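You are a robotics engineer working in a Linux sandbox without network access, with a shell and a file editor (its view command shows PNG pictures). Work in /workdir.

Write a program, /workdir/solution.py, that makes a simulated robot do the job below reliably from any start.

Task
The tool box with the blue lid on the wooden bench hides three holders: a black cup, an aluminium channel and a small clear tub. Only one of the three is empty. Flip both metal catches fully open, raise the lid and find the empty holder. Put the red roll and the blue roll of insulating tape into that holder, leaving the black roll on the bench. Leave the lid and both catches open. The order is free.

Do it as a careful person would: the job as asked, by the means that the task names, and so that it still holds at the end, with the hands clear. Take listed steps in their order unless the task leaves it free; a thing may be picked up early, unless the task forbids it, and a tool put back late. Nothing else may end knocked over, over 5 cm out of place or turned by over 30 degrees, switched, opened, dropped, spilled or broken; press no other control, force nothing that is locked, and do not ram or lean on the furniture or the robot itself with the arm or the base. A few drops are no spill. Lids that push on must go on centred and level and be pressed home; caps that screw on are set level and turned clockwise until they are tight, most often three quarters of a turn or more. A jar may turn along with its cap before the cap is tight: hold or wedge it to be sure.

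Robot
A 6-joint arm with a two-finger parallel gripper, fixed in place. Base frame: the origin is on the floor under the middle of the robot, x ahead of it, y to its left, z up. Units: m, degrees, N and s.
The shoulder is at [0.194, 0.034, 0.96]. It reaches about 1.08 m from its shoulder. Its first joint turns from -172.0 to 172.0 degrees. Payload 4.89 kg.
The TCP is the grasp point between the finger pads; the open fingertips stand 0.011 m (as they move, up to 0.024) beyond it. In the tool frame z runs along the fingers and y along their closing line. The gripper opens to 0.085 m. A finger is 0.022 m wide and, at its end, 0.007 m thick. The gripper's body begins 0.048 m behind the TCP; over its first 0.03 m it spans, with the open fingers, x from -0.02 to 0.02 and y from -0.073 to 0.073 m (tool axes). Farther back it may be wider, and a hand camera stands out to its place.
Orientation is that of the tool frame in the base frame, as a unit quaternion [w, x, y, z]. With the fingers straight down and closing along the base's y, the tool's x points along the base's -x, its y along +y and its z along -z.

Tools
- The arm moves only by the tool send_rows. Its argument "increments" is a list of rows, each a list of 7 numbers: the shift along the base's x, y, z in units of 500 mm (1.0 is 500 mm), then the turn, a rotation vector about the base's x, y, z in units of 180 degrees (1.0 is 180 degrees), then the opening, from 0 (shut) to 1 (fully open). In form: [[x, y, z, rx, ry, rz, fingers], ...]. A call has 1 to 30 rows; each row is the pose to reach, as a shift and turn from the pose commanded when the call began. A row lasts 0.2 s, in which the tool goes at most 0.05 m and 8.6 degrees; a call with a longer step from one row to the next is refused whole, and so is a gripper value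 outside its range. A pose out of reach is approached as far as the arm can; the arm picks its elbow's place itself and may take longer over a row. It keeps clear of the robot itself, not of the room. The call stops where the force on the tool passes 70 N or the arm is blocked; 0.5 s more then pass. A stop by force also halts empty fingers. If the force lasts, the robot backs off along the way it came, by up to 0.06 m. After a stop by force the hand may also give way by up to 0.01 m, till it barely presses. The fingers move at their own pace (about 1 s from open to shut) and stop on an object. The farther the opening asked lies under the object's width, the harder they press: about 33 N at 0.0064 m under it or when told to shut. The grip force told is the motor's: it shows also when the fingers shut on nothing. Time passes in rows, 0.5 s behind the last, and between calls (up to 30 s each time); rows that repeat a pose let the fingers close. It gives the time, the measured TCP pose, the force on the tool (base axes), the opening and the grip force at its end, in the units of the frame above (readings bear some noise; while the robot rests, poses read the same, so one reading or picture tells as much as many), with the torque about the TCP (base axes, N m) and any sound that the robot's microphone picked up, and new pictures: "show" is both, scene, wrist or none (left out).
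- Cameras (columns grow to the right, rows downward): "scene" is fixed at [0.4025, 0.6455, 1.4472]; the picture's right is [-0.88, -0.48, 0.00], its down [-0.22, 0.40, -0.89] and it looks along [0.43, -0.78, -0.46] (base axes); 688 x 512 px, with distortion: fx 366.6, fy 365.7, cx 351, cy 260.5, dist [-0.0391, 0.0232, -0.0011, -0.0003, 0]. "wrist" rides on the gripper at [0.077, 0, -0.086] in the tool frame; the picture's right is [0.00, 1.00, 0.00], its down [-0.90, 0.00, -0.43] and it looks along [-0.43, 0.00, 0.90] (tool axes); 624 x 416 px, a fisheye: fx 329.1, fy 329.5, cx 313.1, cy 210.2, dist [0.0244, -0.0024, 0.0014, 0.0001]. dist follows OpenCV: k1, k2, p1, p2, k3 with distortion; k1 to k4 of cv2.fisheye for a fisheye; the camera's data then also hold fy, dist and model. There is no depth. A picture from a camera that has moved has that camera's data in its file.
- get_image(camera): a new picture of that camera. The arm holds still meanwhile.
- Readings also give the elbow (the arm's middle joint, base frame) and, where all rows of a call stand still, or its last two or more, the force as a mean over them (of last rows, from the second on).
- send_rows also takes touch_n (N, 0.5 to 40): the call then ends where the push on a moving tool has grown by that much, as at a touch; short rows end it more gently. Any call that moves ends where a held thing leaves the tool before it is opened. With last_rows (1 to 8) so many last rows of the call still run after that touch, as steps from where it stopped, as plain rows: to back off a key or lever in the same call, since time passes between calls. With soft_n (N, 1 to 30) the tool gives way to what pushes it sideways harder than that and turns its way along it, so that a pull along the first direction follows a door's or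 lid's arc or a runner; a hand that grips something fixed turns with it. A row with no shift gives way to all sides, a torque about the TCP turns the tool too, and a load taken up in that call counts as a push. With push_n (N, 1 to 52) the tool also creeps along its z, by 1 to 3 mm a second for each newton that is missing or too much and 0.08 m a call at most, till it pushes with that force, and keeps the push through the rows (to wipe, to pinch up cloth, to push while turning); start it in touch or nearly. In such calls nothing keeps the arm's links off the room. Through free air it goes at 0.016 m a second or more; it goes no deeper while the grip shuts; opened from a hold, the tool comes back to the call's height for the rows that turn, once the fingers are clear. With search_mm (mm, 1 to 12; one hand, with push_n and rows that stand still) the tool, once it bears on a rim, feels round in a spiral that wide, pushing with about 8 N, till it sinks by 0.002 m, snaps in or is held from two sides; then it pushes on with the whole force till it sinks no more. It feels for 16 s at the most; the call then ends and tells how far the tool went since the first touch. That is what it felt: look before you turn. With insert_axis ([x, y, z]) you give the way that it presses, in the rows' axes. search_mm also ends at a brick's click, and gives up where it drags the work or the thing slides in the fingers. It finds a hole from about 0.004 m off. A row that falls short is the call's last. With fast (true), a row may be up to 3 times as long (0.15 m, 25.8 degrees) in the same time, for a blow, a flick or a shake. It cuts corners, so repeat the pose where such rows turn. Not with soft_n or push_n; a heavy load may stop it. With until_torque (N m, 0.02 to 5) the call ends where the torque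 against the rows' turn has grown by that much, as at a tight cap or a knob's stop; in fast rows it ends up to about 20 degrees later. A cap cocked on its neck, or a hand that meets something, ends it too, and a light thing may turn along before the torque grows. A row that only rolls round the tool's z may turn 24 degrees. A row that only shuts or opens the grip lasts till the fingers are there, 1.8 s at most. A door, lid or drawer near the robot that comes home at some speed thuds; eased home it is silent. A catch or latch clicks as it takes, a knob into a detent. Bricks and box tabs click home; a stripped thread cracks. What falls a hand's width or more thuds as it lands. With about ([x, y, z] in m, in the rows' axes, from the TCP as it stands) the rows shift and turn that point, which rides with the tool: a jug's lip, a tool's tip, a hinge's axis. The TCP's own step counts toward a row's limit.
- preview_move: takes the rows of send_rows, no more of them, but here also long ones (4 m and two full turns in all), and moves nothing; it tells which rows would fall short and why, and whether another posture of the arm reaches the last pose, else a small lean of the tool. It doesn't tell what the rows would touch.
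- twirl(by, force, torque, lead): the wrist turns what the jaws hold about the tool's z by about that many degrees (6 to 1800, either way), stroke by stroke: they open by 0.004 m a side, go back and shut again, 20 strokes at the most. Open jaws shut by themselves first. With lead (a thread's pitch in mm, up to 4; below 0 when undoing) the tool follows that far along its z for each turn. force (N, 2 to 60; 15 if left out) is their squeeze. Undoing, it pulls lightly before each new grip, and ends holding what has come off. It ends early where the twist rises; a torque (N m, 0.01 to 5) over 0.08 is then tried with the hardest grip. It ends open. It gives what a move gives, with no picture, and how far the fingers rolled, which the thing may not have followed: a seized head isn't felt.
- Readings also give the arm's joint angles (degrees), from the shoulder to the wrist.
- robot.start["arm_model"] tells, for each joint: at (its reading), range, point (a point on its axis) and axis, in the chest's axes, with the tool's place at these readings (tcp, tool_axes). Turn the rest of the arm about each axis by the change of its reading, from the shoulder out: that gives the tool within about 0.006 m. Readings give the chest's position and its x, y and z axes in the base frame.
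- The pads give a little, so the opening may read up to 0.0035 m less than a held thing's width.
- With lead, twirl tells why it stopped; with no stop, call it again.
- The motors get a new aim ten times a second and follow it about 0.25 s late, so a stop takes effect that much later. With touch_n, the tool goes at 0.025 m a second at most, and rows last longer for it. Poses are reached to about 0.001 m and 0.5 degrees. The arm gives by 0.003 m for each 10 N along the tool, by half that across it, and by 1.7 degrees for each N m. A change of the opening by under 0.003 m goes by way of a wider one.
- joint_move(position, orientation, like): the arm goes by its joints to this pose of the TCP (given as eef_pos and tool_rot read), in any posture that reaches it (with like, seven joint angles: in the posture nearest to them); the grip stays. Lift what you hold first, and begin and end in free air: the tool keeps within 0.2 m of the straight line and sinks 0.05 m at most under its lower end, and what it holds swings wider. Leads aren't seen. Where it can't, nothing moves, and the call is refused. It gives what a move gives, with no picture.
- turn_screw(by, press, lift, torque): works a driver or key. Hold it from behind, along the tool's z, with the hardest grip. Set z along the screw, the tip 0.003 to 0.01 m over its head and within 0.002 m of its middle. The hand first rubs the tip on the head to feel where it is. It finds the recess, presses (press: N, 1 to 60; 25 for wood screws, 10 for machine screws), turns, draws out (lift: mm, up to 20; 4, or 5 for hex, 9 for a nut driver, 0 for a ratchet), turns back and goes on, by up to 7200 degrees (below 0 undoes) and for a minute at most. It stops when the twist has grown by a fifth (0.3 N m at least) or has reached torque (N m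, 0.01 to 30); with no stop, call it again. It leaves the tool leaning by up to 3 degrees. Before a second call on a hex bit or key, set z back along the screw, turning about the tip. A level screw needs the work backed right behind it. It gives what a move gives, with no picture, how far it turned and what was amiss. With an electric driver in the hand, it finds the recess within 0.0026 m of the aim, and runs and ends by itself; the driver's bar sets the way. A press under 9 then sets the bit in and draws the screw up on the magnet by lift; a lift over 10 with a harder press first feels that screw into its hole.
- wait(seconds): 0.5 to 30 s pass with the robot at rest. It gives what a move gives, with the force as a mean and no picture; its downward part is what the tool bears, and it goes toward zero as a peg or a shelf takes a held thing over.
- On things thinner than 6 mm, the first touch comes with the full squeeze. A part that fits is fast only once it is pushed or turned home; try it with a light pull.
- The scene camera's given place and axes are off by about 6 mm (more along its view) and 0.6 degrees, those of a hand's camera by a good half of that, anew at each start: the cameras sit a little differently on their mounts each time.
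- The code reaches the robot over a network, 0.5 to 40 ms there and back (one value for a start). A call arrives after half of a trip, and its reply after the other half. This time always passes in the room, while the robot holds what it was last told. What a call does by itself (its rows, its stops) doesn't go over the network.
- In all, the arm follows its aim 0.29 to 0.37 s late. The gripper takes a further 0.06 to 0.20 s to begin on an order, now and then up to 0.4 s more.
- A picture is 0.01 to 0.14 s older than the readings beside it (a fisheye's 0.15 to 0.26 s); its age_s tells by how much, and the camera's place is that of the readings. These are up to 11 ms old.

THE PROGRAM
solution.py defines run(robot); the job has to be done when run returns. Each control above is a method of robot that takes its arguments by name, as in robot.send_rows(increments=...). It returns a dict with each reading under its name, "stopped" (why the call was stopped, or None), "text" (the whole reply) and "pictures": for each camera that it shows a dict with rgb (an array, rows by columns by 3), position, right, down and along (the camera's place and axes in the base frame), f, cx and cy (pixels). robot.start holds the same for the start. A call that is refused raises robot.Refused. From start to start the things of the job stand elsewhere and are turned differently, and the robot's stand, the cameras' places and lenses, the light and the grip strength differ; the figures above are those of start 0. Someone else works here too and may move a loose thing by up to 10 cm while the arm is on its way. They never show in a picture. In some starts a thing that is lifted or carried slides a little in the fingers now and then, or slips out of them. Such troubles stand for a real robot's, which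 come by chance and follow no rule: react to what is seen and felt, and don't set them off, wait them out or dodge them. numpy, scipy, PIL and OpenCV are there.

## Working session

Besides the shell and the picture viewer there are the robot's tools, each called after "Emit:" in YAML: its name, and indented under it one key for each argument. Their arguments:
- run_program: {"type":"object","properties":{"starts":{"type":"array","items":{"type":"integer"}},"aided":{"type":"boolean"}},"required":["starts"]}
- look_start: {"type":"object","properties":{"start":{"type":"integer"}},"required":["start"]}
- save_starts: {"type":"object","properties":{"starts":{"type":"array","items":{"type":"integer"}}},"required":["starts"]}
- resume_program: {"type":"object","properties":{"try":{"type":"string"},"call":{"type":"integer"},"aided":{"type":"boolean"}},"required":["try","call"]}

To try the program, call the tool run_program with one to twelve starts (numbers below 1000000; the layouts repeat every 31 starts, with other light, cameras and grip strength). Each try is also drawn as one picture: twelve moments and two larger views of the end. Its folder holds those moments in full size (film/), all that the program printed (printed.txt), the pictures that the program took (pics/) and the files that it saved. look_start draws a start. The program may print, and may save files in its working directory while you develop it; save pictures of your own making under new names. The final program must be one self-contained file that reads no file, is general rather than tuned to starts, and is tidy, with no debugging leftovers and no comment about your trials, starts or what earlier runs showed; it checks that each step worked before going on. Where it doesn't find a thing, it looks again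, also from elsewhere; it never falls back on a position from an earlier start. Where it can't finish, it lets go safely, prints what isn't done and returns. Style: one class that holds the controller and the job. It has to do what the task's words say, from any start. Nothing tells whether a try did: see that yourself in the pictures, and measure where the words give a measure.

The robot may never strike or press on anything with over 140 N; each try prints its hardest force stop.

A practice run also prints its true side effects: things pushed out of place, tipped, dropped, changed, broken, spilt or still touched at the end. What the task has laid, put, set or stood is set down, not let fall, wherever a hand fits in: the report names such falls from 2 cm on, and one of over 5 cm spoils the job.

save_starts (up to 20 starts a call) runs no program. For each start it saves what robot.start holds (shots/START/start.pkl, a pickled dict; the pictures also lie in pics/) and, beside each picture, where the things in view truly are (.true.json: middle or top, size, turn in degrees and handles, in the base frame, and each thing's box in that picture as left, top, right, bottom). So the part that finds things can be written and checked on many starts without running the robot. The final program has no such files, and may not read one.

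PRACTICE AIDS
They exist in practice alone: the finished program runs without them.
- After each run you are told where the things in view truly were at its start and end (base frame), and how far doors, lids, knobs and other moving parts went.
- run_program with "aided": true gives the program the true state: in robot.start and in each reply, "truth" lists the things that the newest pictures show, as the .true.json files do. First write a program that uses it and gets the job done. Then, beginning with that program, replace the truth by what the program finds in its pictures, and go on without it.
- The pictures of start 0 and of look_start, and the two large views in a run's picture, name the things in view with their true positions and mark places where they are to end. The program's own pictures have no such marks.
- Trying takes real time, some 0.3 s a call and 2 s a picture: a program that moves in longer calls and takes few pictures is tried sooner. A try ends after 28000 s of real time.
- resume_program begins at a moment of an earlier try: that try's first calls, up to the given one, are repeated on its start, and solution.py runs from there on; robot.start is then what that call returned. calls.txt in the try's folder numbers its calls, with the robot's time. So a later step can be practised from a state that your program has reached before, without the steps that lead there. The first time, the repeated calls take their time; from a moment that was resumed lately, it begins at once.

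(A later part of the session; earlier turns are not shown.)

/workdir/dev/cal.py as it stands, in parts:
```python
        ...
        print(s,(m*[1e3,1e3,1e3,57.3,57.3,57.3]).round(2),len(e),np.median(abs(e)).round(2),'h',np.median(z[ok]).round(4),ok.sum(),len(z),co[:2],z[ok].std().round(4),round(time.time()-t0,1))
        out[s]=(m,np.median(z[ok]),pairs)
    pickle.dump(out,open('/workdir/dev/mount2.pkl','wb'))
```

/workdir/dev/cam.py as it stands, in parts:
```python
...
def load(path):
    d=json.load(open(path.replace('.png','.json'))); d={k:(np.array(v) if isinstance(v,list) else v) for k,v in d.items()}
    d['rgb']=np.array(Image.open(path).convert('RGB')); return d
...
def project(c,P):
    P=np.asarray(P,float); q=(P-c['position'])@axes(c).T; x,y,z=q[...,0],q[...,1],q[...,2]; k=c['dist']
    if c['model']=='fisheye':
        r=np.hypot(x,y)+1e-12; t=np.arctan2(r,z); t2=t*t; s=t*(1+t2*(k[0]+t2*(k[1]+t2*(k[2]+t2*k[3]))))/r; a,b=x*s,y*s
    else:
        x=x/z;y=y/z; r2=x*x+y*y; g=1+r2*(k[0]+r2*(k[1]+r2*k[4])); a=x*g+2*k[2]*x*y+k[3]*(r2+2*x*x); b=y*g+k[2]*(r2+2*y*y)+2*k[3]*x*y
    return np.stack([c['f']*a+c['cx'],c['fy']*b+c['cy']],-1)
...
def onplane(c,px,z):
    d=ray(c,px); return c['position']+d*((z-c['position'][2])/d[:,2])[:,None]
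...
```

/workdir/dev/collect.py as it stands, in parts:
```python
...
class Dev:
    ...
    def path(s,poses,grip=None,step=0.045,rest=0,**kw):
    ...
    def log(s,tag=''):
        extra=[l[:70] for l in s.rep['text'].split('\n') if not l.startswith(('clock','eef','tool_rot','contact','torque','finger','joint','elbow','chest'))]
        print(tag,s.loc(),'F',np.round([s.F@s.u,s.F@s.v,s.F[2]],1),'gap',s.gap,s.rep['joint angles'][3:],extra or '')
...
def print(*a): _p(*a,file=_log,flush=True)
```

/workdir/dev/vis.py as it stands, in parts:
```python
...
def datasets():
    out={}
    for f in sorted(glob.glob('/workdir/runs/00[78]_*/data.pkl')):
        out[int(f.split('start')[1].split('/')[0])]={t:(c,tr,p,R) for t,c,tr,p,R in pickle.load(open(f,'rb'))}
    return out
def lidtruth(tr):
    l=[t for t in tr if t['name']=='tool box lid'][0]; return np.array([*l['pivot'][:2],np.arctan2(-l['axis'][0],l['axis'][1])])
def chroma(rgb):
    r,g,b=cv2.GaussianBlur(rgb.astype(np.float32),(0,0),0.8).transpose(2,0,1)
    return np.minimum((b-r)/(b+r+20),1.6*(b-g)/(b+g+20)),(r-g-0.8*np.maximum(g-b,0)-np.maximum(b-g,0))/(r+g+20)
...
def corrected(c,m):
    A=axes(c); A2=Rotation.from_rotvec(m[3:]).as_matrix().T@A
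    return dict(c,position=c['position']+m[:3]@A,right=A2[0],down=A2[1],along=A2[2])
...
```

View /workdir/v/m.png

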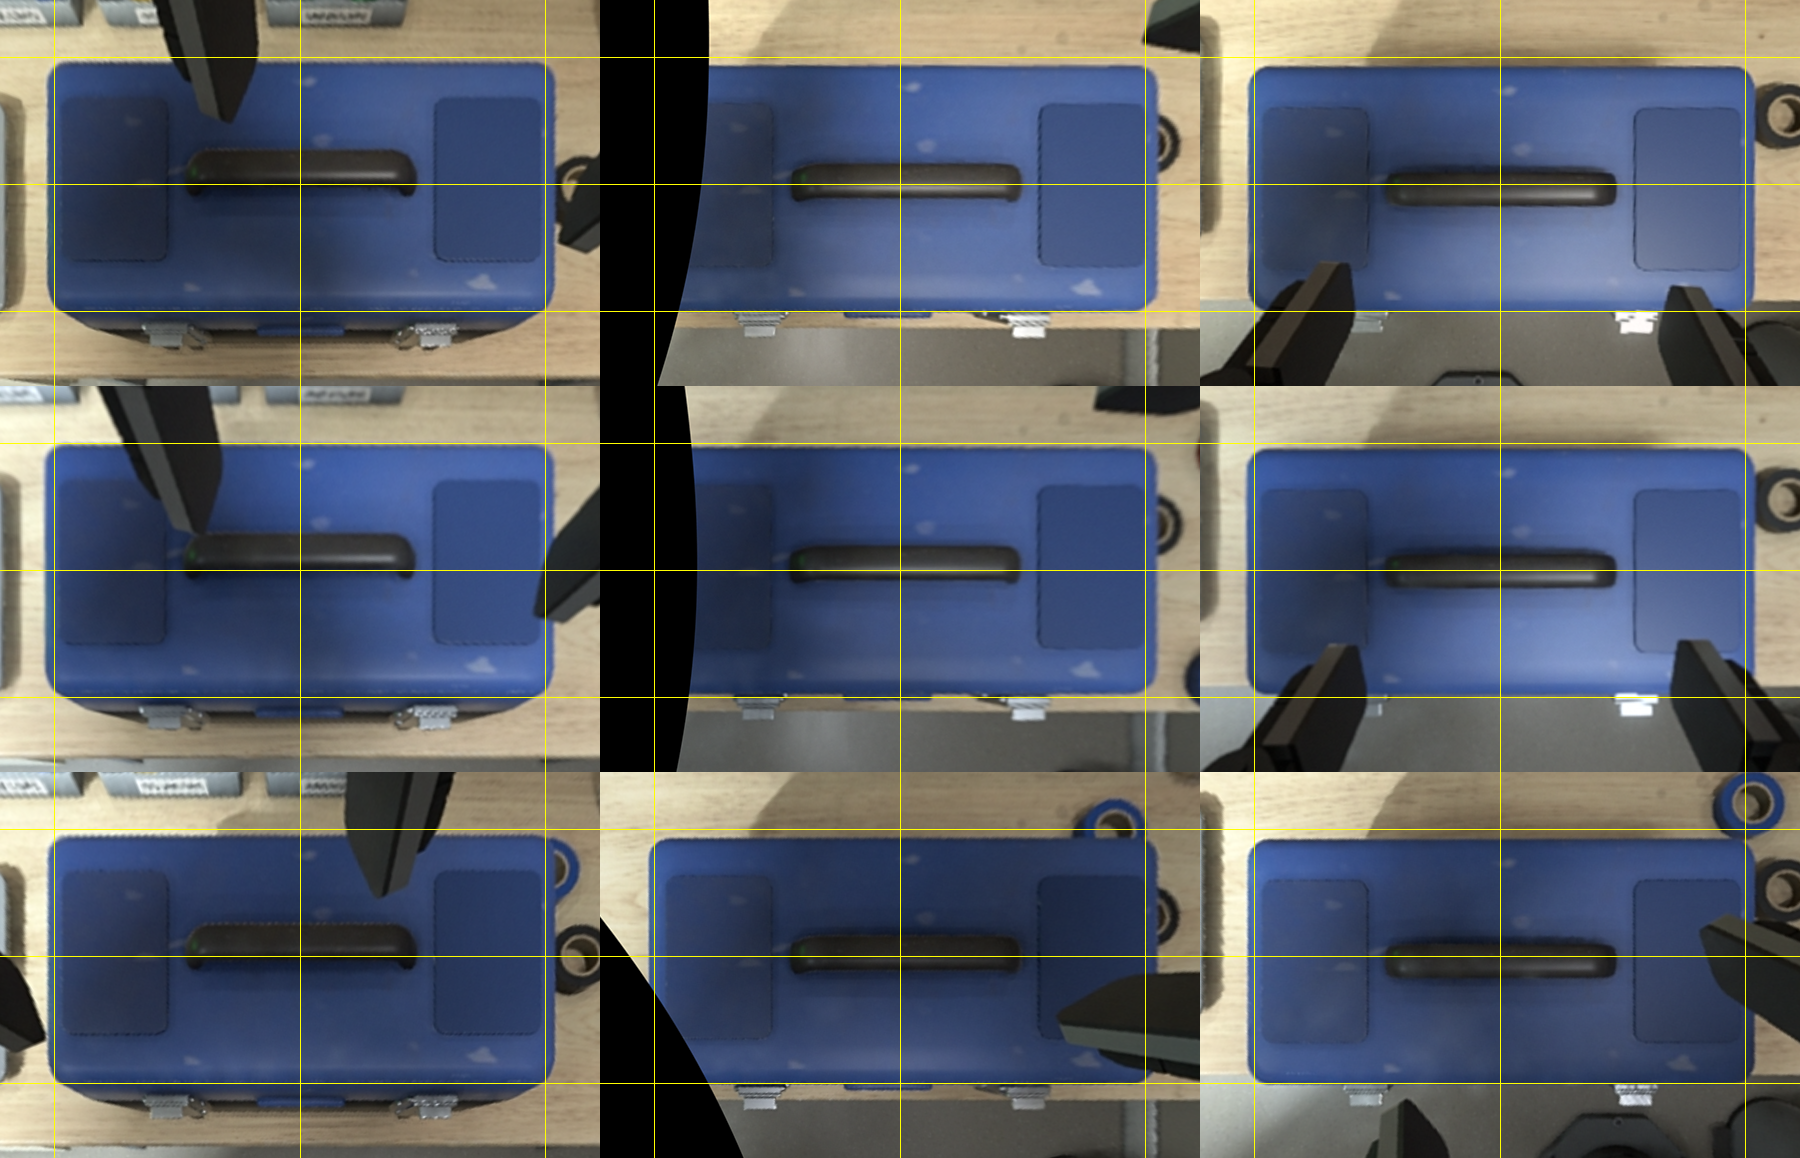

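```bash
cd /workdir; cat > dev/outl.py <<'E'
import sys,time; sys.path.insert(0,'/workdir/dev')
from vis import *
def rrect(a,b,r,step=0.006):
    x=np.arange(-a+r,a-r,step); y=np.arange(-b+r,b-r,step); t=np.radians([20,45,70])
    core=np.r_[np.c_[x,np.full(len(x),b-r)],np.c_[np.full(len(y),a-r),y],np.tile([a-r,b-r],(3,1)),np.tile([r-a,b-r],(3,1))]
    n=np.r_[np.tile([0,1],(len(x),1)),np.tile([1,0],(len(y),1)),np.c_[np.cos(t),np.sin(t)],np.c_[-np.cos(t),np.sin(t)]]
    p=core+r*n; return np.r_[p,-p],np.r_[n,-n]
def fit(views,shape,z,guess,span,turn,cap):
    p,n=rrect(*shape); best=np.array(guess,float); span=np.array([span,span,turn])
    res=0.001; R=shape[1]+span[0]+0.06; o=best[:2]-R
    g=np.arange(0,2*R,res); P=np.stack([*np.meshgrid(o[0]+g,o[1]+g,indexing='ij'),np.full((len(g),len(g)),z)],-1)
    tops=[]
    for c,img in views:
        m=project(c,P).astype(np.float32); tops.append(cv2.remap(img,m[...,0],m[...,1],cv2.INTER_LINEAR,borderMode=cv2.BORDER_REPLICATE))
    while span[0]>0.001:
        w=max(0.0025,span[0]/6); s=np.linspace(-1,1,13)
        C=best+np.stack(np.meshgrid(s,s,s),-1).reshape(-1,3)*span; rot=np.exp(1j*C[:,2:]); score=0
        for T in tops:
            T=cv2.GaussianBlur(T,(0,0),w/res/2)
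            def at(q):
                k=((C[:,:1]-o[0])+1j*(C[:,1:2]-o[1])+rot*(q@[1,1j]))/res
                return cv2.remap(T,k.imag.astype(np.float32),k.real.astype(np.float32),cv2.INTER_LINEAR)
            d=np.tanh((at(p-w*n)-at(p+w*n))/cap); score=score+d.mean(1)/len(tops)
        best=C[score.argmax()]; span=span/3
    return best,score.max()
if __name__=='__main__':
    D=datasets(); M=pickle.load(open('dev/mount2.pkl','rb')); rng=np.random.default_rng(0)
    for s in D:
        m,h,_=M[s]; P=lidtruth(D[s]['start'][1]); u=np.array([np.cos(P[2]),np.sin(P[2])]); v=np.array([-u[1],u[0]]); line=''
        for tags in (['boxC'],['boxB','boxC'],['boxA']):
            views=[(c,chroma(c['rgb'])[0]) for c in [corrected(D[s][t][0],m) for t in tags]]
            t0=time.time(); b,sc=fit(views,(0.086,0.177,0.015),h+0.14,[*(P[:2]-0.09*u+rng.uniform(-.05,.05,2)),P[2]+rng.uniform(-.2,.2)],0.08,0.4,0.3)
            d=b[:2]-P[:2]; line+='  %s %.2f'%(np.round([d@u*1e3,d@v*1e3,np.degrees(b[2]-P[2])],1),sc)
        tub=[t for t in D[s]['openC'][1] if 'spare' in t['name']][0]
        for tags in (['openB'],['openC'],['openA']):
            views=[(c,np.log(c['rgb'].astype(np.float32).mean(2)+10)) for c in [corrected(D[s][t][0],m) for t in tags]]
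            b,sc=fit(views,(0.045,0.081,0.02),h+0.064,[*(P[:2]-0.09*u),P[2]],0.1,0.3,0.6)
            d=b[:2]-tub['centre'][:2]; line+=' |%s %.2f'%(np.round([d@u*1e3,d@v*1e3,np.degrees(b[2]-P[2])],1),sc)
        print(s,line,round(time.time()-t0,1))
E
python dev/outl.py
```

```text
10   [-90.   -1.2  -0.1] 0.70  [-90.2  -1.6  -0. ] 0.66  [-89.6  -1.4   0.6] 0.45 |[ 0.8 -1.3  0.1] 0.77 |[ 0.6 -0.9 -0.1] 0.70 |[ 0.1 -1.2 -0.2] 0.87 0.5
9   [-90.9   1.    0.1] 0.75  [-90.8   0.8   0. ] 0.71  [-89.8   1.7   0.1] 0.51 |[-0.4  1.5 -0.1] 0.83 |[-0.2  0.7  0.6] 0.85 |[-0.4  1.5 -0.1] 0.86 0.4
11   [-91.1  -1.4  -0.1] 0.74  [-91.2  -1.9  -0. ] 0.69  [-91.5  -1.    0.8] 0.47 |[-0.6 -0.2 -0. ] 0.77 |[-1.6 -0.  -0.1] 0.72 |[-2.3 -0.2 -0.3] 0.86 0.6
13   [-90.   -0.3   0.1] 0.71  [-89.8  -0.6  -0. ] 0.68  [-89.3   0.8   0.5] 0.48 |[ 1.4  0.4 -0.1] 0.77 |[ 1.   0.3 -0.2] 0.71 |[ 0.7  0.8 -0.5] 0.86 0.5
2   [-91.9  -1.5   0. ] 0.76  [-91.9  -2.2   0. ] 0.69  [-90.4  -1.9   0.1] 0.50 |[-0.4 -1.3  0. ] 0.82 |[-0.4 -1.1  0.1] 0.83 |[-0.4 -0.5 -0.1] 0.86 0.5
20   [-91.1  -1.1  -0. ] 0.72  [-91.   -2.2  -0.1] 0.66  [-91.2   0.    0.8] 0.46 |[-0.1 -0.3 -0. ] 0.79 |[-1.2 -0.8  0.1] 0.74 |[-1.3 -0.  -0.1] 0.89 0.4
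22   [-92.6  -0.4  -0. ] 0.74  [-92.5  -1.3   0.2] 0.69  [-93.1  -1.    0.1] 0.53 |[-1.5  0.3 -0. ] 0.85 |[-1.5  0.5 -0. ] 0.84 |[-1.3  0.1  0.1] 0.87 0.4
24   [-91.6   1.   -0. ] 0.72  [-91.5  -0.2   0. ] 0.67  [-91.3   0.7   0.5] 0.50 |[ 0.3  2.1 -0.3] 0.78 |[0.1 2.3 0.1] 0.71 |[-0.   2.1 -0.3] 0.89 0.4
26   [-92.5   0.   -0. ] 0.74  [-92.   -0.3   0. ] 0.71  [-92.5  -0.5  -0. ] 0.52 |[-1.5  0.5 -0. ] 0.81 |[-1.5  0.5  0.1] 0.80 |[-1.5  0.5 -0. ] 0.83 0.4
29   [-90.9  -0.5   0. ] 0.72  [-91.3  -0.4  -0.1] 0.68  [-92.3   0.9   0.7] 0.48 |[ 0.5  0.7 -0.2] 0.78 |[ 0.5  0.7 -0.2] 0.74 |[ 0.1  0.8 -0.4] 0.87 0.5
3   [-90.9   0.8   0.1] 0.73  [-91.   -0.1   0. ] 0.68  [-89.8   0.3   0.3] 0.49 |[0.2 2.4 0.1] 0.78 |[-0.1  2.1  0.2] 0.71 |[-0.2  2.  -0.1] 0.89 0.5
31   [-92.3  -0.5  -0.1] 0.74  [-92.4  -1.1   0. ] 0.69  [-91.5  -0.8   0.4] 0.53 |[-0.4 -0.5 -0.1] 0.77 |[-0.6 -0.3 -0.2] 0.71 |[-1.1 -0.3 -0.5] 0.88 0.5
```

```bash
cd /workdir; cat > dev/sweep.py <<'E'
import sys,time; sys.path.insert(0,'/workdir/dev')
from vis import *
def free(c,p,R,gap):
    h,w=c['rgb'].shape[:2]; tips=project(c,p+np.array([[0.014,-gap/2+0.004,0.016],[0.014,gap/2-0.004,0.016]])@R.T)
    m=np.zeros((h,w),np.float32); m[4:int(tips[:,1].min())-8,4:-4]=1; m[4:int(h*.85),int(tips[0,0])+8:int(tips[1,0])-8]=1
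    return m
def sweep(views,centre,half,heights,res=0.002,ncc=0.75,amp=0.05):
    n=int(round(2*half/res/8)); g=centre[:,None]+((np.arange(n+2)-0.5)/n*2-1)*half
    X,Y=np.meshgrid(g[0],g[1],indexing='ij'); best=np.zeros((8*n,8*n)); top=np.zeros((8*n,8*n)); out=[]
    ims=[np.dstack([np.log(c['rgb'].astype(np.float32)+15),m]) for c,m in views]
    for z in heights:
        S=Q=N=0
        for (c,_),im in zip(views,ims):
            px=cv2.resize(project(c,np.stack([X,Y,np.full_like(X,z)],-1)).astype(np.float32),None,fx=8,fy=8)[8:-8,8:-8]
            W=cv2.remap(im,px[...,0],px[...,1],cv2.INTER_LINEAR); ok=cv2.erode((W[...,3]>0.99).astype(np.uint8),np.ones((7,7)))
            W=W[...,:3].mean(2); d=(cv2.GaussianBlur(W,(0,0),0.7)-cv2.GaussianBlur(W,(0,0),1.8)); d=np.tanh(d/0.1)*0.1*ok
            S=S+d; Q=Q+d*d; N=N+ok.astype(np.float32)
        cross=cv2.GaussianBlur((S*S-Q)/np.maximum(N*(N-1),1),(0,0),2); power=cv2.GaussianBlur(Q/np.maximum(N,1),(0,0),2)
        out.append(cross/(power+amp**2*0.04)*(N>=3))
    return np.array(out)
if __name__=='__main__':
    D=datasets(); M=pickle.load(open('dev/mount2.pkl','rb')); ims=[]
    for s in D:
        m,h,_=M[s]; P=lidtruth(D[s]['start'][1]); u=np.array([np.cos(P[2]),np.sin(P[2])]); v=np.array([-u[1],u[0]])
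        views=[]
        for t in ['boxC','areaA','areaB','areaC','areaD','areaE']:
            c,_,p,R=D[s][t]; views.append((corrected(c,m),free(c,p,R,0.085)))
        t0=time.time(); H=np.arange(0,0.2,0.004)
        V=sweep(views,P[:2]+0.05*u-0.38*v,0.32,h+H); print(s,time.time()-t0)
        occ=V>0.6; top=np.where(occ.any(0),H[len(H)-1-occ[::-1].argmax(0)],0)
        im=cv2.applyColorMap((top/0.2*255).astype(np.uint8),cv2.COLORMAP_TURBO)[...,::-1].copy(); im[~occ.any(0)]=0
        im=cv2.warpAffine(im,cv2.getRotationMatrix2D((160,160),180-np.degrees(P[2]),1.25)+[[0,0,40],[0,0,40]],(400,400),flags=cv2.INTER_NEAREST)
        ims.append(im)
    Image.fromarray(np.vstack([np.hstack(ims[i:i+4]) for i in (0,4,8)])).save('v/m.png')
E
python dev/sweep.py
```

```text
10 2.746095657348633
9 2.725024461746216
11 2.3258585929870605
13 2.762544870376587
2 2.73538875579834
20 2.0581278800964355
22 2.068131446838379
24 2.232884407043457
26 2.436009407043457
29 2.173116683959961
3 2.64180588722229
31 2.266866683959961
```

View /workdir/v/m.png

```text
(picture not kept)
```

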